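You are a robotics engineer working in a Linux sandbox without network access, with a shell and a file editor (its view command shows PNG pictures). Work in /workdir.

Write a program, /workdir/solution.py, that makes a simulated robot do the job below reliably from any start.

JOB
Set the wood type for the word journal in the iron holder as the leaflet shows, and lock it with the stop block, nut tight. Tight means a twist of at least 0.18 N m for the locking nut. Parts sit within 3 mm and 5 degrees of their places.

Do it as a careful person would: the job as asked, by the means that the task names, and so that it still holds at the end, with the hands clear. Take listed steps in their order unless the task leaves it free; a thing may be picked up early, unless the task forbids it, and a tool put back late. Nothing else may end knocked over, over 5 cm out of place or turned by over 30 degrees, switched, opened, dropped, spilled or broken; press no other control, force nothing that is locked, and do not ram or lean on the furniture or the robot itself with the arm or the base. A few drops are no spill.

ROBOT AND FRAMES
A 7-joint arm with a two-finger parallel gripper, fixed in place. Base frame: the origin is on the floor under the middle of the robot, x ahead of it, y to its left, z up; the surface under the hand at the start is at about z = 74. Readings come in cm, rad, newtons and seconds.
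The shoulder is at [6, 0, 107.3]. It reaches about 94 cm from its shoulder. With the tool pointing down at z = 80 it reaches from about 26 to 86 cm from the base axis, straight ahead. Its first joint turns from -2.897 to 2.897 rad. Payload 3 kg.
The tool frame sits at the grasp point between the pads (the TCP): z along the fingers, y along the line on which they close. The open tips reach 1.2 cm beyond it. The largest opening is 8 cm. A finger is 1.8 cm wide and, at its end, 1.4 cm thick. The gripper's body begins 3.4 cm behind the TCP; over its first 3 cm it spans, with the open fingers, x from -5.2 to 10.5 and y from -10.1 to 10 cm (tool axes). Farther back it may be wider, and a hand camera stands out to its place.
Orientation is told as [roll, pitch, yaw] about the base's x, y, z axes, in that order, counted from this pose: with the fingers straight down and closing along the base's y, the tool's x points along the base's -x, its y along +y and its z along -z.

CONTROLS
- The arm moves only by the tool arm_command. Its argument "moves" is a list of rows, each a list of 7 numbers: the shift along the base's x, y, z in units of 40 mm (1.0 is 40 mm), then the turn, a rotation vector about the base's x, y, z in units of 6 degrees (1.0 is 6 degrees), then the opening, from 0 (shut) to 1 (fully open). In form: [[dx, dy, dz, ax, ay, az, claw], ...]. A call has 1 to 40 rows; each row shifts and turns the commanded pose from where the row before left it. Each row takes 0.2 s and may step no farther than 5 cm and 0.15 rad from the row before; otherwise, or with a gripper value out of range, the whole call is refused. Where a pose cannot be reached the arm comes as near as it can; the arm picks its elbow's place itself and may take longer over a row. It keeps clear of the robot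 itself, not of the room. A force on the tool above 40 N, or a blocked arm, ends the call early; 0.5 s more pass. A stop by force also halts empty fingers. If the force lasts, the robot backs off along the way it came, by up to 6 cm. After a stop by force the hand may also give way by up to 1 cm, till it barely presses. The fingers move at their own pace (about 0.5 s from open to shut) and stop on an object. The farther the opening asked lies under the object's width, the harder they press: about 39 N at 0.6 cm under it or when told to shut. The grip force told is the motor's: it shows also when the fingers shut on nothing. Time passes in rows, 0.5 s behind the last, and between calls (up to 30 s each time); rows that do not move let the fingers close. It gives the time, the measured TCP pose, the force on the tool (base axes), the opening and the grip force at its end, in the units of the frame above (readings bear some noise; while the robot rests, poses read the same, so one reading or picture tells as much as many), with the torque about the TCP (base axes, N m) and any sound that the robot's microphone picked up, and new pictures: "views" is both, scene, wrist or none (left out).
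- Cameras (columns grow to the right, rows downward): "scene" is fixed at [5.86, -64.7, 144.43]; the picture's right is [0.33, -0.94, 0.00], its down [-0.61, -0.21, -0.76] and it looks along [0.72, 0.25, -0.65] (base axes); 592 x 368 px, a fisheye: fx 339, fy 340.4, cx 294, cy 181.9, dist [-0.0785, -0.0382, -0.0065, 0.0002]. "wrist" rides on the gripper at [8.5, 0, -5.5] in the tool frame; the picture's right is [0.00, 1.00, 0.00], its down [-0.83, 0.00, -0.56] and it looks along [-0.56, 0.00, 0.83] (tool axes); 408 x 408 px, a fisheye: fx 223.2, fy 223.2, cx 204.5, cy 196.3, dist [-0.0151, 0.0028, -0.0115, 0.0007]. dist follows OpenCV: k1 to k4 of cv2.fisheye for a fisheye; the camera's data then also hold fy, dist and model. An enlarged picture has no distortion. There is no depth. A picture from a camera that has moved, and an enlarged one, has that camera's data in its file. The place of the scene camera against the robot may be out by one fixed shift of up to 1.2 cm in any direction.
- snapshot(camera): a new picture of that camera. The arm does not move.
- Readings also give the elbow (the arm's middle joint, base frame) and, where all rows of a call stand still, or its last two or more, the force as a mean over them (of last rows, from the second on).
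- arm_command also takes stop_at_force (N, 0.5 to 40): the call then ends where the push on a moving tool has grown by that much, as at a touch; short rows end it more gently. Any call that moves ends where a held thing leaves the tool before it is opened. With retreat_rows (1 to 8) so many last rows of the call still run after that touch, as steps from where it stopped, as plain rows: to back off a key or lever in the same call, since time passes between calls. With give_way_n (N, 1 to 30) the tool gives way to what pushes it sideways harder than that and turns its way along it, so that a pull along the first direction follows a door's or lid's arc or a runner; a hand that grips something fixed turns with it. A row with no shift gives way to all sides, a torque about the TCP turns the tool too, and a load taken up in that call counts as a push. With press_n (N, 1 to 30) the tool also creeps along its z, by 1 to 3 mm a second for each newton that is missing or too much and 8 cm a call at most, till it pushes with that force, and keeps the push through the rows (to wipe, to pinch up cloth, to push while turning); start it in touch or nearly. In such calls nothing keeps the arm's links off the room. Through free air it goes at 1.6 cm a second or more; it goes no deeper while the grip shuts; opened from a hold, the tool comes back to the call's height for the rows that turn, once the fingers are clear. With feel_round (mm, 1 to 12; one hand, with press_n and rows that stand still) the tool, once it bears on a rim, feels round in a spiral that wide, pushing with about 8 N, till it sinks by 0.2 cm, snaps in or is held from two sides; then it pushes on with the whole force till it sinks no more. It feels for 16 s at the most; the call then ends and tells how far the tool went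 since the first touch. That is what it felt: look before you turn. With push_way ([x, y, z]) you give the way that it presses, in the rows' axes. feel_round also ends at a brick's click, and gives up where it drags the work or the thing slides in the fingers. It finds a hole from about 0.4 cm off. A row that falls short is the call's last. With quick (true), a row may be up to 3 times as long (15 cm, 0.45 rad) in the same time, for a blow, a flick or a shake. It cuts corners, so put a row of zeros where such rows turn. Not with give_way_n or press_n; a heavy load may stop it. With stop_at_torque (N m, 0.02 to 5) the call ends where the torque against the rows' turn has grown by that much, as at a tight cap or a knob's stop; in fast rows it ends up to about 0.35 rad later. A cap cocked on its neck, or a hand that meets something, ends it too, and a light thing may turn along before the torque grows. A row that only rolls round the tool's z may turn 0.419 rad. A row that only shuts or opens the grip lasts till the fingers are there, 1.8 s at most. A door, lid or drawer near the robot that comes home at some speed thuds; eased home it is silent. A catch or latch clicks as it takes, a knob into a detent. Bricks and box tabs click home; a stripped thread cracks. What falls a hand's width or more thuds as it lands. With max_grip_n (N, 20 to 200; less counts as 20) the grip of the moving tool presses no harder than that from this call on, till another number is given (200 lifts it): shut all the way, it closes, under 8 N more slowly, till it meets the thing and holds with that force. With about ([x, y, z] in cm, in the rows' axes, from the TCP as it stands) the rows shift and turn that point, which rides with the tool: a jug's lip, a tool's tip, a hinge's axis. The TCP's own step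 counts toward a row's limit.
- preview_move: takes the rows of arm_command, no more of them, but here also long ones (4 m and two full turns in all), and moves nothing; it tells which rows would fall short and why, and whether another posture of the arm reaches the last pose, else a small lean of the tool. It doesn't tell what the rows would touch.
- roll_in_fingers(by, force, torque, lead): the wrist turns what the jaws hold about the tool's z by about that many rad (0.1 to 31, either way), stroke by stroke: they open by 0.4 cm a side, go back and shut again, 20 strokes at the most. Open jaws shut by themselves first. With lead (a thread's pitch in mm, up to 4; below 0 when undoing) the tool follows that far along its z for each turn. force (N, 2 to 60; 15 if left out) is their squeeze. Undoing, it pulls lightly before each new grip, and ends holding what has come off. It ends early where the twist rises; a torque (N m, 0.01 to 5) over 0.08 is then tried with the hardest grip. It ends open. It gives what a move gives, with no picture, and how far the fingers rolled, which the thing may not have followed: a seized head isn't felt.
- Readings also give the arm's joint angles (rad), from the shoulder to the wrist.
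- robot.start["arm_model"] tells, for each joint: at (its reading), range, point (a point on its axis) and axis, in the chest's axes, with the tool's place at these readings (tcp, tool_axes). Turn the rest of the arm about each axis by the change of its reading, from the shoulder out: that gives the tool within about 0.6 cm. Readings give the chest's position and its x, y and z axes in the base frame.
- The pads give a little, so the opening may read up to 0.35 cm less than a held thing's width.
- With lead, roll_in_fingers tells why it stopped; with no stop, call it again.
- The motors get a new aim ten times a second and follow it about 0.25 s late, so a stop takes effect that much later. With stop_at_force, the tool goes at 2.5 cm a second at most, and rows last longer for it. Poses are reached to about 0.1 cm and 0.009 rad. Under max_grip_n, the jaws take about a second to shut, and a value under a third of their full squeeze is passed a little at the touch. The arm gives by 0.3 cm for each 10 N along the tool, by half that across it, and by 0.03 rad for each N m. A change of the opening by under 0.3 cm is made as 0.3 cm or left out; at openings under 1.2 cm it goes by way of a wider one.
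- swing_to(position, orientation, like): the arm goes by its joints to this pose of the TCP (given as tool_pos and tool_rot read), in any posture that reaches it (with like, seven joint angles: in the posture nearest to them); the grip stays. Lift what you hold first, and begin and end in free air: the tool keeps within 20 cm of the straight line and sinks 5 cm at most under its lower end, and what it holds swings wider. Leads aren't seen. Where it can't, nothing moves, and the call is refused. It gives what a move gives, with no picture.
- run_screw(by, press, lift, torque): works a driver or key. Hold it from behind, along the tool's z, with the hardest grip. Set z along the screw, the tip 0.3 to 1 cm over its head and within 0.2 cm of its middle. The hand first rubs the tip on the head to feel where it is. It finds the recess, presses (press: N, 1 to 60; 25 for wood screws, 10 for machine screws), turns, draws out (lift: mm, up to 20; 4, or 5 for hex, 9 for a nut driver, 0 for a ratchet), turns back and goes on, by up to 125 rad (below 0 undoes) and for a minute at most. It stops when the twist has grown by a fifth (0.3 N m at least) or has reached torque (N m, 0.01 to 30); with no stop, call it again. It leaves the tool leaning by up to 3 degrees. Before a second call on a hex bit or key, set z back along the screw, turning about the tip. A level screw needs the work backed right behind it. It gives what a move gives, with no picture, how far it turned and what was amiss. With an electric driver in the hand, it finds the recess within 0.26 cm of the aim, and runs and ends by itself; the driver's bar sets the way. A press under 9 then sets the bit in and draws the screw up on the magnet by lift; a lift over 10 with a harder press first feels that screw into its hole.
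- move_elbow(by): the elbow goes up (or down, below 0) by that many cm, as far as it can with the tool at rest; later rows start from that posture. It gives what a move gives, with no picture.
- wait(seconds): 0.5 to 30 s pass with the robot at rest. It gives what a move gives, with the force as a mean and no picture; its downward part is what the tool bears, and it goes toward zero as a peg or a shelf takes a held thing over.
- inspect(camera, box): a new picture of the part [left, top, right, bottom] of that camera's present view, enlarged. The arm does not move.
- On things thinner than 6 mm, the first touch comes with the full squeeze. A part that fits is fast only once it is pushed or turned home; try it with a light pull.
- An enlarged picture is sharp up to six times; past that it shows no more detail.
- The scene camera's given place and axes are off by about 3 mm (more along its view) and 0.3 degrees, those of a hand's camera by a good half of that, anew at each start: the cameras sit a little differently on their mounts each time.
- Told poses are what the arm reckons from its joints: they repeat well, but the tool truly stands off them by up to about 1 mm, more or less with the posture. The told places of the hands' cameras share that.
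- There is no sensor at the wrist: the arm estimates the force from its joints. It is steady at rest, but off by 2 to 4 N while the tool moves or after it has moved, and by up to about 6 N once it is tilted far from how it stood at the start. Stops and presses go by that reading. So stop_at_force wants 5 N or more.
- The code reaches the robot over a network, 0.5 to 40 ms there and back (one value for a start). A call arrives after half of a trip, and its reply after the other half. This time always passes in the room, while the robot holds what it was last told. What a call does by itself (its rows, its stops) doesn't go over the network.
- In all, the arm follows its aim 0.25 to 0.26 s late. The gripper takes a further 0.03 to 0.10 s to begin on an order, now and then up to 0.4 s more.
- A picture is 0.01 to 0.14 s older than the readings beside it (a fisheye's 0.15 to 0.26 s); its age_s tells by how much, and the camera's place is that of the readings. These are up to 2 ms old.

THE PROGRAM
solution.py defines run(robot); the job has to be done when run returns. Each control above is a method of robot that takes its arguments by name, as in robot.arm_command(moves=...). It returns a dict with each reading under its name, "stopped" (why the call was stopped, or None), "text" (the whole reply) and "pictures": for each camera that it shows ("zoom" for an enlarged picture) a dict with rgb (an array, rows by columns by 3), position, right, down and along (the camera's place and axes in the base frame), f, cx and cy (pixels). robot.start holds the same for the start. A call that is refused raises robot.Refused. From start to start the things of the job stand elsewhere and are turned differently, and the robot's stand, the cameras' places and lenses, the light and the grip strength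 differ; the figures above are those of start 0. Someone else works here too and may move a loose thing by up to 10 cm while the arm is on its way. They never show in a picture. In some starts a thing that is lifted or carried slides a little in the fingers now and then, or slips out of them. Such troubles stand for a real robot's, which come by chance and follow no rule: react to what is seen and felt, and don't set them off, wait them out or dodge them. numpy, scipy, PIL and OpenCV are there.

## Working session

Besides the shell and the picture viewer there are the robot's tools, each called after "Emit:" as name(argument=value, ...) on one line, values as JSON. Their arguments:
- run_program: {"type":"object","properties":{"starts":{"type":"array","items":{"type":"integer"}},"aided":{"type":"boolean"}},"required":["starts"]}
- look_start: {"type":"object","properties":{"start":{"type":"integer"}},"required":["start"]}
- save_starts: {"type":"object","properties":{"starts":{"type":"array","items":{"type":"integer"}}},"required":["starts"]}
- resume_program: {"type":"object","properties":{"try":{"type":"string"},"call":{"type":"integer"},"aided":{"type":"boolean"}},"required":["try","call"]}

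Start 0 reads:
t: 0.0
tool_pos: [48.51, 1.97, 103.75]
tool_rot: [0.0, -0.002, 0.0]
force: [0.0, 0.0, 0.0]
moment: [0.0, 0.0, 0.0]
gripper_width: 8.0
grip_force: 0.1
joint angles: [0.031, -0.328, 0.014, 2.515, 0.005, 0.953, 0.04]
elbow: [3.61, -0.01, 139.9]
chest position: [0.02, -0.02, 107.3]
chest axes: [[1.0, 0.0, 0.0], [0.0, 1.0, 0.0], [0.0, 0.0, 1.0]]
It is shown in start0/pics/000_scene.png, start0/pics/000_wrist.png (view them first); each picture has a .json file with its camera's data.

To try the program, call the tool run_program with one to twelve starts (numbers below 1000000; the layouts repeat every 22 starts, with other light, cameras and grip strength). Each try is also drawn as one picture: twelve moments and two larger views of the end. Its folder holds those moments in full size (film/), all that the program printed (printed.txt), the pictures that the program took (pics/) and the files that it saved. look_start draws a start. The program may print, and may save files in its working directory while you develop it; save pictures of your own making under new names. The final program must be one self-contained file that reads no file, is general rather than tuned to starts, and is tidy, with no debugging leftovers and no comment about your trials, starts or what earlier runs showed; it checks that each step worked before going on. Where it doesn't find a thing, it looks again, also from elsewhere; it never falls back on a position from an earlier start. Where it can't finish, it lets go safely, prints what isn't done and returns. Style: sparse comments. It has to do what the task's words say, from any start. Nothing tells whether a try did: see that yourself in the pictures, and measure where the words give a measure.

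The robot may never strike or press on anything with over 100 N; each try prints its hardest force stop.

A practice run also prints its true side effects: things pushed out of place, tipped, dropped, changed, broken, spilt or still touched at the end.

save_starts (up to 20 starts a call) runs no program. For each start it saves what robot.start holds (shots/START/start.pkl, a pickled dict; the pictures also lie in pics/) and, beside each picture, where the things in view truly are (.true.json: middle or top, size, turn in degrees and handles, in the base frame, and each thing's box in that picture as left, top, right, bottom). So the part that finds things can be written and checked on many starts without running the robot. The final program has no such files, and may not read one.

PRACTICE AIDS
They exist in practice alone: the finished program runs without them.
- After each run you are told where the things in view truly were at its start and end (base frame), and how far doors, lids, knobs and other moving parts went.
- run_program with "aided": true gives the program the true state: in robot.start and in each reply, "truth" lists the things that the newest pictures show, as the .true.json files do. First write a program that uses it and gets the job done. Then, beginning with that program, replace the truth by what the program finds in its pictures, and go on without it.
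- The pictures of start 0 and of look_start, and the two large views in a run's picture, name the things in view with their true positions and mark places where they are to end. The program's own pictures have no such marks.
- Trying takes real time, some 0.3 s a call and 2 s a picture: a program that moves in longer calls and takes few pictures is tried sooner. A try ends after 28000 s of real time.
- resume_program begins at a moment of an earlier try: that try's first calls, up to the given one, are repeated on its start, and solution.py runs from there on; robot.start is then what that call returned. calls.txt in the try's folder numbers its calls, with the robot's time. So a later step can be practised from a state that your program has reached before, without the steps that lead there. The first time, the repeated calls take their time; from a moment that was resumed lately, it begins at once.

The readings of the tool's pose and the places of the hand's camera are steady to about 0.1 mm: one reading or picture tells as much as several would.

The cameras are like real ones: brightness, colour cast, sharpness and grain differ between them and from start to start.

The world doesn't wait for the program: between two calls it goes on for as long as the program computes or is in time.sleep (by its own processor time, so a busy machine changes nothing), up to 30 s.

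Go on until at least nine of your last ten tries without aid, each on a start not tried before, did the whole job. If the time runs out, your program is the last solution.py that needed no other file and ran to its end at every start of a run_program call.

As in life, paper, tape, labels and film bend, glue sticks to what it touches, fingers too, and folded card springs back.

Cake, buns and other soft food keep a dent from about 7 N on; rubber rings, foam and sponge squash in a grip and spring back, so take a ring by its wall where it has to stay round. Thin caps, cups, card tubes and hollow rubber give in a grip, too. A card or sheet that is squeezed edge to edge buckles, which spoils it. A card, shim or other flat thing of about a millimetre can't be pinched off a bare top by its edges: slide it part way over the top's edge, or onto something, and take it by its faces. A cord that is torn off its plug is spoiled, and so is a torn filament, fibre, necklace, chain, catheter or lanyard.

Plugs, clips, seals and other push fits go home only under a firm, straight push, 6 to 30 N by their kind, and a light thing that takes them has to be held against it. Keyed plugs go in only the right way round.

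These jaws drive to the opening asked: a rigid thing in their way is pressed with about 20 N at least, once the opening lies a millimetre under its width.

```bash
cd /workdir; ls -laR . | head -50; cat start0/pics/*.json; nproc; free -g; python3 -c "import cv2, scipy, numpy; print(cv2.__version__, scipy.__version__, numpy.__version__)"
```

```text
.:
total 16
drwxr-xr-x  4 agent agent 4096 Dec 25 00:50 .
drwxr-xr-x 22 root  root  4096 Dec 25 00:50 ..
drwxr-xr-x  2 agent agent 4096 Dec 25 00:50 pics
drwxr-xr-x  3 agent agent 4096 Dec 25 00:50 start0

./pics:
total 8
drwxr-xr-x 2 agent agent 4096 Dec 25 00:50 .
drwxr-xr-x 4 agent agent 4096 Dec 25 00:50 ..

./start0:
total 12
drwxr-xr-x 3 agent agent 4096 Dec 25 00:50 .
drwxr-xr-x 4 agent agent 4096 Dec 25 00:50 ..
drwxr-xr-x 2 agent agent 4096 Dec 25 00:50 pics

./start0/pics:
total 544
drwxr-xr-x 2 agent agent   4096 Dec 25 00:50 .
drwxr-xr-x 3 agent agent   4096 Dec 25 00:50 ..
-rw-r--r-- 1 agent agent    273 Jan  1  1970 000_scene.json
-rw-r--r-- 1 agent agent 302415 Jan  1  1970 000_scene.png
-rw-r--r-- 1 agent agent    271 Jan  1  1970 000_wrist.json
-rw-r--r-- 1 agent agent 235563 Jan  1  1970 000_wrist.png
{"position": [5.86, -64.7, 144.43], "right": [0.3302, -0.9439, 0.0], "down": [-0.6121, -0.2141, -0.7613], "along": [0.7186, 0.2514, -0.6485], "f": 339.0, "cx": 294.0, "cy": 181.9, "fy": 340.4, "dist": [-0.0785, -0.0382, -0.0065, 0.0002], "model": "fisheye", "age_s": 0.211}{"position": [40.05, 1.88, 109.21], "right": [-0.0016, 1.0, -0.0024], "down": [0.8266, 0.0027, 0.5627], "along": [0.5627, -0.0011, -0.8266], "f": 223.2, "cx": 204.5, "cy": 196.3, "fy": 223.2, "dist": [-0.0151, 0.0028, -0.0115, 0.0007], "model": "fisheye", "age_s": 0.253}2
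               total        used        free      shared  buff/cache   available
Mem:               3           0           3           0           0           3
Swap:              0           0           0
4.12.0 1.16.1 2.3.5
```

View /workdir/start0/pics/000_scene.png

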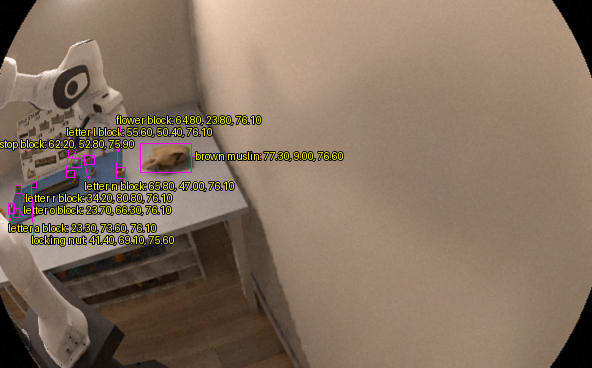

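View /workdir/start0/pics/000_wrist.png

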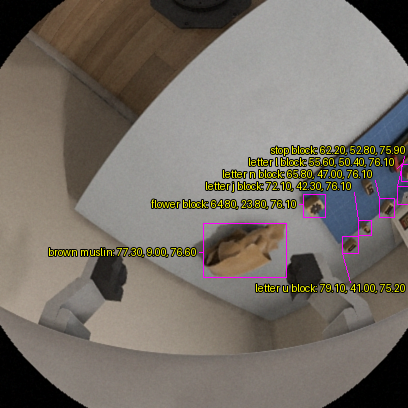

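Emit:
save_starts(starts=[0,1,2,3,4,5,6,7,8,9,10,11,12,13,14,15,16,17,18,19])

```text
shots/0: start.pkl, pics/000_scene.true.json, pics/000_wrist.true.json
shots/1: start.pkl, pics/000_scene.true.json, pics/000_wrist.true.json
shots/2: start.pkl, pics/000_scene.true.json, pics/000_wrist.true.json
shots/3: start.pkl, pics/000_scene.true.json, pics/000_wrist.true.json
shots/4: start.pkl, pics/000_scene.true.json, pics/000_wrist.true.json
shots/5: start.pkl, pics/000_scene.true.json, pics/000_wrist.true.json
shots/6: start.pkl, pics/000_scene.true.json, pics/000_wrist.true.json
shots/7: start.pkl, pics/000_scene.true.json, pics/000_wrist.true.json
shots/8: start.pkl, pics/000_scene.true.json, pics/000_wrist.true.json
shots/9: start.pkl, pics/000_scene.true.json, pics/000_wrist.true.json
shots/10: start.pkl, pics/000_scene.true.json, pics/000_wrist.true.json
shots/11: start.pkl, pics/000_scene.true.json, pics/000_wrist.true.json
shots/12: start.pkl, pics/000_scene.true.json, pics/000_wrist.true.json
shots/13: start.pkl, pics/000_scene.true.json, pics/000_wrist.true.json
shots/14: start.pkl, pics/000_scene.true.json, pics/000_wrist.true.json
shots/15: start.pkl, pics/000_scene.true.json, pics/000_wrist.true.json
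shots/16: start.pkl, pics/000_scene.true.json, pics/000_wrist.true.json
shots/17: start.pkl, pics/000_scene.true.json, pics/000_wrist.true.json
shots/18: start.pkl, pics/000_scene.true.json, pics/000_wrist.true.json
shots/19: start.pkl, pics/000_scene.true.json, pics/000_wrist.true.json
```

Emit:
look_start(start=1)

```text
t: 0.0
tool_pos: [46.0, -9.75, 107.5]
tool_rot: [0.0, 0.0, 0.0]
force: [0.0, 0.0, 0.0]
moment: [0.0, 0.0, 0.0]
gripper_width: 8.0
grip_force: 0.0
joint angles: [-0.22, -0.417, -0.017, 2.492, -0.009, 1.066, -0.232]
elbow: [0.81, 1.01, 139.5]
chest position: [0.02, -0.01, 107.3]
chest axes: [[1.0, 0.0, 0.0], [0.0, 1.0, 0.0], [0.0, 0.0, 1.0]]
pictures: runs/002_start1/pics/000_scene.png, runs/002_start1/pics/000_wrist.png
```

Emit:
save_starts(starts=[20,21,22,23])

```text
shots/20: start.pkl, pics/000_scene.true.json, pics/000_wrist.true.json
shots/21: start.pkl, pics/000_scene.true.json, pics/000_wrist.true.json
shots/22: start.pkl, pics/000_scene.true.json, pics/000_wrist.true.json
shots/23: start.pkl, pics/000_scene.true.json, pics/000_wrist.true.json
```

```bash
cd /workdir; ls -R shots/0; cat shots/0/pics/000_scene.true.json; echo; cat shots/0/pics/000_wrist.true.json; python3 -c "
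import pickle
d=pickle.load(open('shots/0/start.pkl','rb'))
for k,v in d.items():
    if k=='pictures':
        for c,p in v.items(): print(c,{a:(b if a!='rgb' else b.shape) for a,b in p.items()})
    else: print(k,':',v)
"
```

```text
shots/0:
pics
start.pkl

shots/0/pics:
000_scene.json
000_scene.png
000_scene.true.json
000_wrist.json
000_wrist.png
000_wrist.true.json
{"time_s": 0.0, "things": [{"name": "letter j block", "centre": [72.1, 42.3, 76.1], "size": [1.5, 3.4, 2.3], "yaw": 145.0, "tilt": 0, "foot_top_z": [74.9, 77.2]}, {"name": "letter o block", "centre": [23.7, 66.3, 76.1], "size": [2.4, 3.4, 2.3], "yaw": -7.0, "tilt": 0, "foot_top_z": [74.9, 77.2], "box": [13, 208, 19, 217]}, {"name": "letter u block", "centre": [79.1, 41.0, 75.2], "size": [2.5, 3.4, 2.3], "yaw": 63.0, "tilt": 0, "foot_top_z": [74.0, 76.3]}, {"name": "letter r block", "centre": [34.2, 80.8, 76.1], "size": [2.2, 3.4, 2.3], "yaw": -149.0, "tilt": 0, "foot_top_z": [74.9, 77.2], "box": [15, 185, 21, 193]}, {"name": "letter n block", "centre": [65.8, 47.0, 76.1], "size": [2.6, 3.4, 2.3], "yaw": -110.0, "tilt": 0, "foot_top_z": [74.9, 77.2], "box": [84, 155, 94, 164]}, {"name": "letter a block", "centre": [23.3, 73.6, 76.1], "size": [2.7, 3.4, 2.3], "yaw": 164.0, "tilt": 0, "foot_top_z": [74.9, 77.2], "box": [8, 203, 14, 213]}, {"name": "letter l block", "centre": [55.6, 50.4, 76.1], "size": [1.9, 3.4, 2.3], "yaw": 22.0, "tilt": 0, "foot_top_z": [74.9, 77.2], "box": [66, 170, 74, 177]}, {"name": "flower block", "centre": [64.8, 23.8, 76.1], "size": [2.8, 3.4, 2.3], "yaw": 45.0, "tilt": 0, "foot_top_z": [74.9, 77.2], "box": [116, 167, 125, 178]}, {"name": "stop block", "centre": [62.2, 52.8, 75.9], "size": [3.6, 3.4, 2.0], "yaw": -167.0, "tilt": 0, "foot_top_z": [74.9, 76.9], "box": [71, 158, 81,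 167]}, {"name": "locking nut", "centre": [41.4, 69.1, 75.6], "size": [2.6, 2.6, 1.5], "yaw": -116.0, "tilt": 0, "foot_top_z": [74.9, 76.4], "box": [31, 182, 36, 187]}, {"name": "brown muslin", "centre": [77.3, 9.0, 76.6], "corners": [[79.0, 1.6, 78.4], [84.2, 4.0, 77.3], [75.3, 19.9, 74.4], [71.1, 19.6, 74.1]], "top_z": 80.3, "own_corners": [[76.2, 7.1, 74.1], [83.8, 4.6, 74.8], [71.2, 11.2, 79.5], [71.1, 19.6, 74.1]], "lies_open": 0.13, "box": [140, 143, 191, 172]}]}
{"time_s": 0.0, "things": [{"name": "letter j block", "centre": [72.1, 42.3, 76.1], "size": [1.5, 3.4, 2.3], "yaw": 145.0, "tilt": 0, "foot_top_z": [74.9, 77.2], "box": [358, 220, 371, 235]}, {"name": "letter o block", "centre": [23.7, 66.3, 76.1], "size": [2.4, 3.4, 2.3], "yaw": -7.0, "tilt": 0, "foot_top_z": [74.9, 77.2]}, {"name": "letter u block", "centre": [79.1, 41.0, 75.2], "size": [2.5, 3.4, 2.3], "yaw": 63.0, "tilt": 0, "foot_top_z": [74.0, 76.3], "box": [342, 236, 358, 253]}, {"name": "letter r block", "centre": [34.2, 80.8, 76.1], "size": [2.2, 3.4, 2.3], "yaw": -149.0, "tilt": 0, "foot_top_z": [74.9, 77.2]}, {"name": "letter n block", "centre": [65.8, 47.0, 76.1], "size": [2.6, 3.4, 2.3], "yaw": -110.0, "tilt": 0, "foot_top_z": [74.9, 77.2], "box": [379, 198, 394, 217]}, {"name": "letter a block", "centre": [23.3, 73.6, 76.1], "size": [2.7, 3.4, 2.3], "yaw": 164.0, "tilt": 0, "foot_top_z": [74.9, 77.2]}, {"name": "letter l block", "centre": [55.6, 50.4, 76.1], "size": [1.9, 3.4, 2.3], "yaw": 22.0, "tilt": 0, "foot_top_z": [74.9, 77.2], "box": [401, 164, 416, 181]}, {"name": "flower block", "centre": [64.8, 23.8, 76.1], "size": [2.8, 3.4, 2.3], "yaw": 45.0, "tilt": 0, "foot_top_z": [74.9, 77.2], "box": [303, 194, 325, 217]}, {"name": "stop block", "centre": [62.2, 52.8, 75.9], "size": [3.6, 3.4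, 2.0], "yaw": -167.0, "tilt": 0, "foot_top_z": [74.9, 76.9], "box": [397, 186, 412, 204]}, {"name": "locking nut", "centre": [41.4, 69.1, 75.6], "size": [2.6, 2.6, 1.5], "yaw": -116.0, "tilt": 0, "foot_top_z": [74.9, 76.4]}, {"name": "brown muslin", "centre": [77.3, 9.0, 76.6], "corners": [[79.0, 1.6, 78.4], [84.2, 4.0, 77.3], [75.3, 19.9, 74.4], [71.1, 19.6, 74.1]], "top_z": 80.3, "own_corners": [[76.2, 7.1, 74.1], [83.8, 4.6, 74.8], [71.2, 11.2, 79.5], [71.1, 19.6, 74.1]], "lies_open": 0.13, "box": [203, 223, 286, 277]}]}stopped : None
text : t: 0.0
tool_pos: [48.51, 1.97, 103.75]
tool_rot: [0.0, -0.002, 0.0]
force: [0.0, 0.0, 0.0]
moment: [0.0, 0.0, 0.0]
gripper_width: 8.0
grip_force: 0.1
joint angles: [0.031, -0.328, 0.014, 2.515, 0.005, 0.953, 0.04]
elbow: [3.61, -0.01, 139.9]
chest position: [0.02, -0.02, 107.3]
chest axes: [[1.0, 0.0, 0.0], [0.0, 1.0, 0.0], [0.0, 0.0, 1.0]]
t : 0.0
tool_pos : [48.51, 1.97, 103.75]
tool_rot : [0.0, -0.002, 0.0]
force : [0.0, 0.0, 0.0]
moment : [0.0, 0.0, 0.0]
gripper_width : 8.0
grip_force : 0.1
joint angles : [0.031, -0.328, 0.014, 2.515, 0.005, 0.953, 0.04]
elbow : [3.61, -0.01, 139.9]
chest position : [0.02, -0.02, 107.3]
chest axes : [[1.0, 0.0, 0.0], [0.0, 1.0, 0.0], [0.0, 0.0, 1.0]]
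scene {'position': array([  5.86, -64.7 , 144.43]), 'right': array([ 0.3302, -0.9439,  0.    ]), 'down': array([-0.6121, -0.2141, -0.7613]), 'along': array([ 0.7186,  0.2514, -0.6485]), 'f': 339.0, 'cx': 294.0, 'cy': 181.9, 'fy': 340.4, 'dist': array([-0.0785, -0.0382, -0.0065,  0.0002]), 'model': 'fisheye', 'age_s': 0.211, 'rgb': (368, 592, 3)}
wrist {'position': array([ 40.05,   1.88, 109.21]), 'right': array([-0.0016,  1.    , -0.0024]), 'down': array([0.8266, 0.0027, 0.5627]), 'along': array([ 0.5627, -0.0011, -0.8266]), 'f': 223.2, 'cx': 204.5, 'cy': 196.3, 'fy': 223.2, 'dist': array([-0.0151,  0.0028, -0.0115,  0.0007]), 'model': 'fisheye', 'age_s': 0.253, 'rgb': (408, 408, 3)}
arm_model : {'at': [0.03159, -0.32882, 0.01396, 2.51484, 0.00541, 0.95365, 0.04084], 'range': [[-2.86234, 2.86234], [-1.72788, 1.72788], [-2.86234, 2.86234], [0.10472, 3.03687], [-2.86234, 2.86234], [-0.57596, 3.12414], [-3.64774, 2.07694]], 'point': [[6.0, 0.0, 0.0], [6.0, 0.0, 0.0], [-4.2, -0.32, 29.91], [3.6, 0.04, 32.57], [39.69, 1.59, 17.14], [39.69, 1.59, 17.14], [48.5, 1.95, 6.46]], 'axis': [[0.0, 0.0, 1.0], [-0.0316, 0.9995, 0.0], [-0.3228, -0.0102, 0.9464], [-0.0447, 0.999, -0.0045], [0.8159, 0.0339, -0.5772], [-0.0416, 0.9991, -0.0001], [0.0018, 0.0, -1.0]], 'slides': [False, False, False, False, False, False, False], 'tcp': [48.52, 1.95, -3.54], 'tool_axes': [[-1.0, -0.0008, -0.0018], [-0.0008, 1.0, 0.0], [0.0018, 0.0, -1.0]]}
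```

View /workdir/runs/002_start1/pics/000_scene.png

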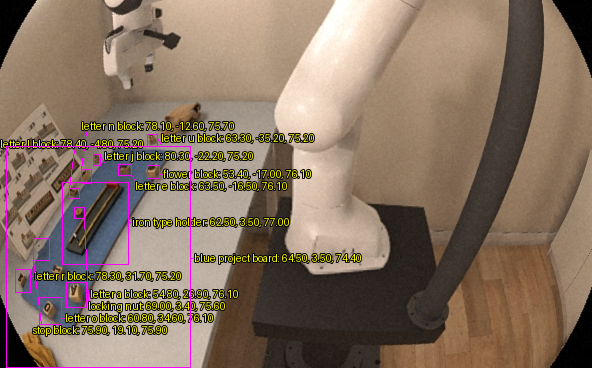

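View /workdir/runs/002_start1/pics/000_wrist.png

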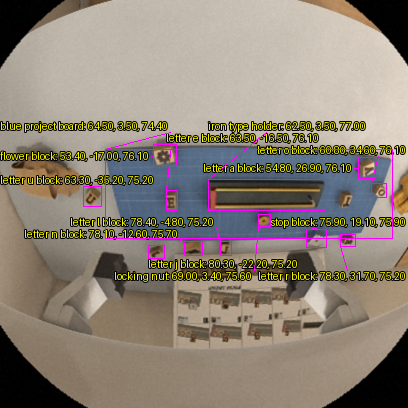

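```bash
cd /workdir; python3 -c "
import pickle, json, numpy as np, cv2
for s in range(24):
    d=pickle.load(open(f'shots/{s}/start.pkl','rb'))
    th={}
    for c in ('scene','wrist'):
        for t in json.load(open(f'shots/{s}/pics/000_{c}.true.json'))['things']: th[t['name']]=t
    print('==',s,d['tool_pos'],d['tool_rot'],d['chest position'] if 'chest position' in d else '', 'scene',d['pictures']['scene']['position'], d['pictures']['wrist']['rgb'].shape,d['pictures']['wrist']['f'], d['pictures']['scene']['rgb'].shape)
    for n,t in th.items(): print('   ',n,t.get('centre'),t.get('size'),t.get('yaw'),t.get('tilt'),t.get('foot_top_z'),{k:v for k,v in t.items() if k not in ('name','centre','size','yaw','tilt','foot_top_z','box','corners','own_corners')})
" > /tmp/all.txt; head -130 /tmp/all.txt
python3 -c "
import pickle, numpy as np, cv2
ims=[]
for s in range(24):
    d=pickle.load(open(f'shots/{s}/start.pkl','rb'))
    im=cv2.resize(d['pictures']['wrist']['rgb'],(320,320)).copy()
    cv2.putText(im,str(s),(5,20),0,0.7,(255,255,0),2)
    ims.append(im)
m=np.vstack([np.hstack(ims[i*6:i*6+6]) for i in range(4)])
cv2.imwrite('/tmp/m_wrist.png',m[...,::-1])
ims=[]
for s in range(24):
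    d=pickle.load(open(f'shots/{s}/start.pkl','rb'))
    im=cv2.resize(d['pictures']['scene']['rgb'],(444,276)).copy()
    cv2.putText(im,str(s),(5,20),0,0.7,(255,255,0),2)
    ims.append(im)
m=np.vstack([np.hstack(ims[i*4:i*4+4]) for i in range(6)])
cv2.imwrite('/tmp/m_scene.png',m[...,::-1])
"
```

```text
== 0 [48.51, 1.97, 103.75] [0.0, -0.002, 0.0] [0.02, -0.02, 107.3] scene [  5.86 -64.7  144.43] (408, 408, 3) 223.2 (368, 592, 3)
    letter j block [72.1, 42.3, 76.1] [1.5, 3.4, 2.3] 145.0 0 [74.9, 77.2] {}
    letter o block [23.7, 66.3, 76.1] [2.4, 3.4, 2.3] -7.0 0 [74.9, 77.2] {}
    letter u block [79.1, 41.0, 75.2] [2.5, 3.4, 2.3] 63.0 0 [74.0, 76.3] {}
    letter r block [34.2, 80.8, 76.1] [2.2, 3.4, 2.3] -149.0 0 [74.9, 77.2] {}
    letter n block [65.8, 47.0, 76.1] [2.6, 3.4, 2.3] -110.0 0 [74.9, 77.2] {}
    letter a block [23.3, 73.6, 76.1] [2.7, 3.4, 2.3] 164.0 0 [74.9, 77.2] {}
    letter l block [55.6, 50.4, 76.1] [1.9, 3.4, 2.3] 22.0 0 [74.9, 77.2] {}
    flower block [64.8, 23.8, 76.1] [2.8, 3.4, 2.3] 45.0 0 [74.9, 77.2] {}
    stop block [62.2, 52.8, 75.9] [3.6, 3.4, 2.0] -167.0 0 [74.9, 76.9] {}
    locking nut [41.4, 69.1, 75.6] [2.6, 2.6, 1.5] -116.0 0 [74.9, 76.4] {}
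    brown muslin [77.3, 9.0, 76.6] None None None None {'top_z': 80.3, 'lies_open': 0.13}
== 1 [46.0, -9.75, 107.5] [0.0, 0.0, 0.0] [0.02, -0.01, 107.3] scene [  5.11  49.07 128.45] (408, 408, 3) 223.2 (368, 592, 3)
    letter j block [80.3, -22.2, 75.2] [1.5, 3.4, 2.3] 30.0 0 [74.0, 76.3] {}
    letter o block [60.8, 34.6, 76.1] [2.4, 3.4, 2.3] 167.0 0 [74.9, 77.2] {}
    letter u block [63.3, -35.2, 75.2] [2.5, 3.4, 2.3] 41.0 0 [74.0, 76.3] {}
    letter r block [78.3, 31.7, 75.2] [2.2, 3.4, 2.3] -5.0 0 [74.0, 76.3] {}
    letter n block [78.1, -12.6, 75.7] [2.6, 3.4, 2.3] 30.0 23 [74.0, 77.4] {}
    letter a block [54.8, 26.9, 76.1] [2.7, 3.4, 2.3] 25.0 0 [74.9, 77.2] {}
    letter l block [78.4, -4.8, 75.2] [1.9, 3.4, 2.3] 83.0 0 [74.0, 76.3] {}
    flower block [53.4, -17.0, 76.1] [2.8, 3.4, 2.3] 10.0 0 [74.9, 77.2] {}
    stop block [75.9, 19.1, 75.9] [3.6, 3.4, 2.0] 67.0 0 [74.9, 76.9] {}
    locking nut [69.0, 3.4, 75.6] [2.6, 2.6, 1.5] -46.0 0 [74.9, 76.4] {}
    letter e block [63.5, -16.5, 76.1] [1.8, 3.4, 2.3] -90.0 0 [74.9, 77.2] {}
    iron type holder [62.5, 3.5, 77.0] [25.2, 6.4, 4.2] -90.0 0 [74.9, 79.1] {}
    blue project board [64.5, 3.5, 74.4] [66.0, 24.0, 0.9] -90.0 0 [74.0, 74.9] {}
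== 2 [52.36, -2.93, 99.89] [0.0, 0.0, 0.002] [-0.01, 0.01, 107.3] scene [ 22.45  48.89 129.25] (408, 408, 3) 223.2 (368, 592, 3)
    letter j block [66.1, -22.8, 76.1] [1.5, 3.4, 2.3] -172.0 0 [74.9, 77.2] {}
    letter o block [65.3, 28.0, 76.1] [2.4, 3.4, 2.3] -54.0 0 [74.9, 77.2] {}
    letter u block [68.6, -28.1, 76.1] [2.5, 3.4, 2.3] 94.0 0 [74.9, 77.2] {}
    letter r block [81.3, 30.7, 75.2] [2.2, 3.4, 2.3] 73.0 0 [74.0, 76.3] {}
    letter n block [74.1, -5.1, 76.1] [2.6, 3.4, 2.3] 69.0 0 [74.9, 77.2] {}
    letter a block [64.7, 34.4, 76.1] [2.7, 3.4, 2.3] -98.0 0 [74.9, 77.2] {}
    letter l block [70.8, 14.6, 76.1] [1.9, 3.4, 2.3] -58.0 0 [74.9, 77.2] {}
    flower block [58.3, -28.8, 76.1] [2.8, 3.4, 2.3] -2.0 0 [74.9, 77.2] {}
    stop block [77.9, 7.6, 75.5] [3.6, 3.4, 2.0] 93.0 18 [74.0, 77.0] {}
    locking nut [75.3, 1.4, 75.6] [2.6, 2.6, 1.5] -91.0 0 [74.9, 76.4] {}
    iron type holder [62.5, 3.5, 77.0] [25.2, 6.4, 4.2] -90.0 0 [74.9, 79.1] {}
    blue project board [64.5, 3.5, 74.4] [66.0, 24.0, 0.9] -90.0 0 [74.0, 74.9] {}
    letter e block [63.5, -16.5, 76.1] [1.8, 3.4, 2.3] -90.0 0 [74.9, 77.2] {}
    letter t block [63.5, 23.5, 76.1] [2.1, 3.4, 2.3] -90.0 0 [74.9, 77.2] {}
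    type leaflet [90.9, 1.7, 87.3] [42.0, 19.3, 26.5] -90.0 0 [74.0, 100.5] {}
== 3 [39.6, 24.8, 103.99] [0.002, 0.0, -0.002] [0.01, 0.0, 107.29] scene [  5.38  65.29 144.09] (408, 408, 3) 223.2 (368, 592, 3)
    letter j block [68.2, 43.6, 76.1] [1.5, 3.4, 2.3] -72.0 0 [74.9, 77.2] {}
    letter o block [17.4, 69.7, 76.1] [2.4, 3.4, 2.3] -121.0 0 [74.9, 77.2] {}
    letter u block [70.3, 26.5, 75.2] [2.5, 3.4, 2.3] -52.0 0 [74.0, 76.3] {}
    letter r block [24.8, 82.2, 76.1] [2.2, 3.4, 2.3] -51.0 0 [74.9, 77.2] {}
    letter n block [67.5, 50.3, 75.2] [2.6, 3.4, 2.3] -122.0 0 [74.0, 76.3] {}
    letter a block [22.1, 62.9, 76.1] [2.7, 3.4, 2.3] -60.0 0 [74.9, 77.2] {}
    letter l block [37.3, 69.1, 76.1] [1.9, 3.4, 2.3] -93.0 0 [74.9, 77.2] {}
    flower block [60.1, 24.1, 75.8] [2.8, 3.4, 2.3] 70.0 19 [74.0, 77.6] {}
    stop block [41.8, 76.0, 75.0] [3.6, 3.4, 2.0] -48.0 0 [74.0, 76.0] {}
    locking nut [49.9, 63.8, 75.6] [2.6, 2.6, 1.5] -78.0 0 [74.9, 76.4] {}
    letter e block [56.6, 40.3, 76.1] [1.8, 3.4, 2.3] -45.0 0 [74.9, 77.2] {}
    iron type holder [41.7, 53.7, 77.0] [25.2, 6.4, 4.2] -45.0 0 [74.9, 79.1] {}
    blue project board [43.1, 55.2, 74.4] [66.0, 24.0, 0.9] -45.0 0 [74.0, 74.9] {}
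== 4 [44.12, -21.76, 109.48] [0.0, 0.0, 0.0] [0.01, 0.01, 107.3] scene [ 40.22  49.97 128.02] (408, 408, 3) 223.2 (368, 592, 3)
    letter j block [80.7, -0.8, 75.2] [1.5, 3.4, 2.3] -94.0 0 [74.0, 76.3] {}
    letter o block [57.5, 61.1, 76.1] [2.4, 3.4, 2.3] 54.0 0 [74.9, 77.2] {}
    letter u block [65.8, -9.5, 75.2] [2.5, 3.4, 2.3] -18.0 0 [74.0, 76.3] {}
    letter r block [71.9, 60.1, 76.1] [2.2, 3.4, 2.3] -103.0 0 [74.9, 77.2] {}
    letter n block [74.8, 10.5, 76.1] [2.6, 3.4, 2.3] -173.0 0 [74.9, 77.2] {}
    letter a block [54.9, 55.4, 76.1] [2.7, 3.4, 2.3] -166.0 0 [74.9, 77.2] {}
    letter l block [79.5, 26.9, 75.2] [1.9, 3.4, 2.3] -175.0 0 [74.0, 76.3] {}
    flower block [56.9, -3.4, 76.1] [2.8, 3.4, 2.3] -148.0 0 [74.9, 77.2] {}
    stop block [70.2, 39.5, 75.9] [3.6, 3.4, 2.0] 98.0 0 [74.9, 76.9] {}
    locking nut [75.8, 21.8, 75.6] [2.6, 2.6, 1.5] -90.0 0 [74.9, 76.4] {}
    brown muslin [56.0, -23.3, 76.6] None None None None {'top_z': 80.3, 'lies_open': 0.13}
== 5 [50.66, 21.14, 99.94] [0.0, -0.002, 0.001] [-0.0, -0.01, 107.3] scene [ 22.44  50.7  128.33] (408, 408, 3) 223.2 (368, 592, 3)
    letter j block [61.5, 30.8, 76.1] [1.5, 3.4, 2.3] 116.0 0 [74.9, 77.2] {}
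    letter o block [18.4, 72.7, 75.6] [2.4, 3.4, 2.3] -156.0 18 [74.0, 77.2] {}
    letter u block [75.9, 43.1, 75.2] [2.5, 3.4, 2.3] -150.0 90 [74.0, 76.5] {}
    letter r block [36.2, 77.5, 76.1] [2.2, 3.4, 2.3] 57.0 0 [74.9, 77.2] {}
    letter n block [48.5, 66.6, 76.1] [2.6, 3.4, 2.3] 122.0 0 [74.9, 77.2] {}
    letter a block [27.7, 74.8, 76.1] [2.7, 3.4, 2.3] 94.0 0 [74.9, 77.2] {}
    letter l block [43.1, 64.0, 76.1] [1.9, 3.4, 2.3] -139.0 0 [74.9, 77.2] {}
    flower block [45.7, 19.3, 75.2] [2.8, 3.4, 2.3] -140.0 0 [74.0, 76.3] {}
    stop block [53.0, 57.2, 75.9] [3.6, 3.4, 2.0] -144.0 0 [74.9, 76.9] {}
    locking nut [41.2, 72.9, 75.6] [2.6, 2.6, 1.5] -8.0 0 [74.9, 76.4] {}
    letter e block [60.1, 36.8, 76.1] [1.8, 3.4, 2.3] -45.0 0 [74.9, 77.2] {}
    brown muslin [77.3, 9.0, 76.6] None None None None {'top_z': 80.3, 'lies_open': 0.13}
    iron type holder [45.3, 50.2, 77.0] [25.2, 6.4, 4.2] -45.0 0 [74.9, 79.1] {}
    blue project board [46.7, 51.6, 74.4] [66.0, 24.0, 0.9] -45.0 0 [74.0, 74.9] {}
== 6 [39.9, 27.61, 108.19] [0.001, 0.0, 0.0] [-0.0, 0.01, 107.28] scene [  5.31  64.03 128.56] (408, 408, 3) 223.2 (368, 592, 3)
    letter j block [76.7, -19.6, 75.2] [1.5, 3.4, 2.3] 33.0 0 [74.0, 76.3] {}
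    letter o block [62.0, 49.1, 76.1] [2.4, 3.4, 2.3] -147.0 0 [74.9, 77.2] {}
    letter u block [68.1, -12.5, 76.1] [2.5, 3.4, 2.3] 70.0 0 [74.9, 77.2] {}
    letter r block [68.2, 55.3, 75.2] [2.2, 3.4, 2.3] -108.0 0 [74.0, 76.3] {}
    letter n block [78.9, 2.9, 75.3] [2.6, 3.4, 2.3] 70.0 90 [74.0, 76.6] {}
    letter a block [56.5, 39.3, 76.1] [2.7, 3.4, 2.3] -99.0 0 [74.9, 77.2] {}
    letter l block [75.5, 38.5, 76.1] [1.9, 3.4, 2.3] 130.0 0 [74.9, 77.2] {}
    flower block [49.6, -0.9, 75.2] [2.8, 3.4, 2.3] -20.0 0 [74.0, 76.3] {}
    stop block [75.8, 29.4, 75.9] [3.6, 3.4, 2.0] 127.0 0 [74.9, 76.9] {}
    locking nut [71.0, 3.1, 75.6] [2.6, 2.6, 1.5] 58.0 0 [74.9, 76.4] {}
    iron type holder [62.5, 18.5, 77.0] [25.2, 6.4, 4.2] -90.0 0 [74.9, 79.1] {}
    letter t block [63.5, 38.5, 76.1] [2.1, 3.4, 2.3] -90.0 0 [74.9, 77.2] {}
    blue project board [64.5, 18.5, 74.4] [66.0, 24.0, 0.9] -90.0 0 [74.0, 74.9] {}
== 7 [37.88, 2.95, 109.0] [0.0, 0.002, 0.0] [0.01, 0.0, 107.29] scene [  5.58  65.12 144.16] (408, 408, 3) 223.2 (368, 592, 3)
    letter j block [72.3, 26.2, 76.1] [1.5, 3.4, 2.3] 58.0 0 [74.9, 77.2] {}
    letter o block [26.0, 64.6, 76.1] [2.4, 3.4, 2.3] 116.0 0 [74.9, 77.2] {}
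    letter u block [85.3, 31.4, 75.2] [2.5, 3.4, 2.3] -87.0 0 [74.0, 76.3] {}
    letter r block [33.9, 71.9, 76.1] [2.2, 3.4, 2.3] -102.0 0 [74.9, 77.2] {}
    letter n block [62.4, 44.6, 76.1] [2.6, 3.4, 2.3] 97.0 0 [74.9, 77.2] {}
    letter a block [30.4, 55.9, 76.1] [2.7, 3.4, 2.3] -70.0 0 [74.9, 77.2] {}
    letter l block [45.6, 63.3, 76.1] [1.9, 3.4, 2.3] 114.0 0 [74.9, 77.2] {}
    flower block [65.3, 17.9, 76.1] [2.8, 3.4, 2.3] 86.0 0 [74.9, 77.2] {}
    stop block [69.0, 46.9, 75.8] [3.6, 3.4, 2.0] 109.0 21 [74.0, 77.6] {}
    locking nut [51.8, 57.8, 75.6] [2.6, 2.6, 1.5] -61.0 0 [74.9, 76.4] {}
== 8 [32.84, 45.3, 109.71] [-0.002, 0.0, 0.002] [0.0, -0.02, 107.3] scene [  4.96  49.85 128.  ] (408, 408, 3) 223.2 (368, 592, 3)
    letter j block [80.0, 2.3, 75.2] [1.5, 3.4, 2.3] -111.0 0 [74.0, 76.3] {}
    letter o block [60.3, 66.3, 75.2] [2.4, 3.4, 2.3] -19.0 0 [74.0, 76.3] {}
    letter u block [65.5, -8.4, 75.2] [2.5, 3.4, 2.3] -81.0 0 [74.0, 76.3] {}
    letter r block [71.0, 60.2, 76.1] [2.2, 3.4, 2.3] 47.0 0 [74.9, 77.2] {}
    letter n block [78.5, 11.2, 75.2] [2.6, 3.4, 2.3] 155.0 0 [74.0, 76.3] {}
    letter a block [62.7, 53.2, 76.1] [2.7, 3.4, 2.3] -42.0 0 [74.9, 77.2] {}
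    letter l block [74.6, 33.9, 76.1] [1.9, 3.4, 2.3] -1.0 0 [74.9, 77.2] {}
    flower block [56.9, -1.9, 76.1] [2.8, 3.4, 2.3] -124.0 0 [74.9, 77.2] {}
    stop block [69.5, 40.1, 75.9] [3.6, 3.4, 2.0] -126.0 0 [74.9, 76.9] {}
    locking nut [72.1, 17.9, 75.6] [2.6, 2.6, 1.5] 13.0 0 [74.9, 76.4] {}
== 9 [27.16, -33.46, 101.06] [0.0, 0.0, 0.0] [-0.01, -0.01, 107.31] scene [  6.    49.86 128.55] (408, 408, 3) 223.2 (368, 592, 3)
    letter j block [67.9, -34.6, 76.1] [1.5, 3.4, 2.3] -173.0 0 [74.9, 77.2] {}
    letter o block [60.2, 25.5, 76.1] [2.4, 3.4, 2.3] 47.0 0 [74.9, 77.2] {}
    letter u block [62.4, -46.3, 75.2] [2.5, 3.4, 2.3] 21.0 0 [74.0, 76.3] {}
    letter r block [72.5, 27.1, 75.9] [2.2, 3.4, 2.3] 23.0 24 [74.0, 77.8] {}
    letter n block [74.6, -28.0, 76.1] [2.6, 3.4, 2.3] 151.0 0 [74.9, 77.2] {}
    letter a block [65.6, 30.5, 75.2] [2.7, 3.4, 2.3] 83.0 0 [74.0, 76.3] {}
    letter l block [69.4, 4.5, 76.1] [1.9, 3.4, 2.3] 125.0 0 [74.9, 77.2] {}
    flower block [58.9, -35.4, 76.1] [2.8, 3.4, 2.3] -40.0 0 [74.9, 77.2] {}
    stop block [69.9, -8.7, 75.9] [3.6, 3.4, 2.0] -48.0 0 [74.9, 76.9] {}
    letter e block [63.5, -26.5, 76.1] [1.8, 3.4, 2.3] -90.0 0 [74.9, 77.2] {}
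```

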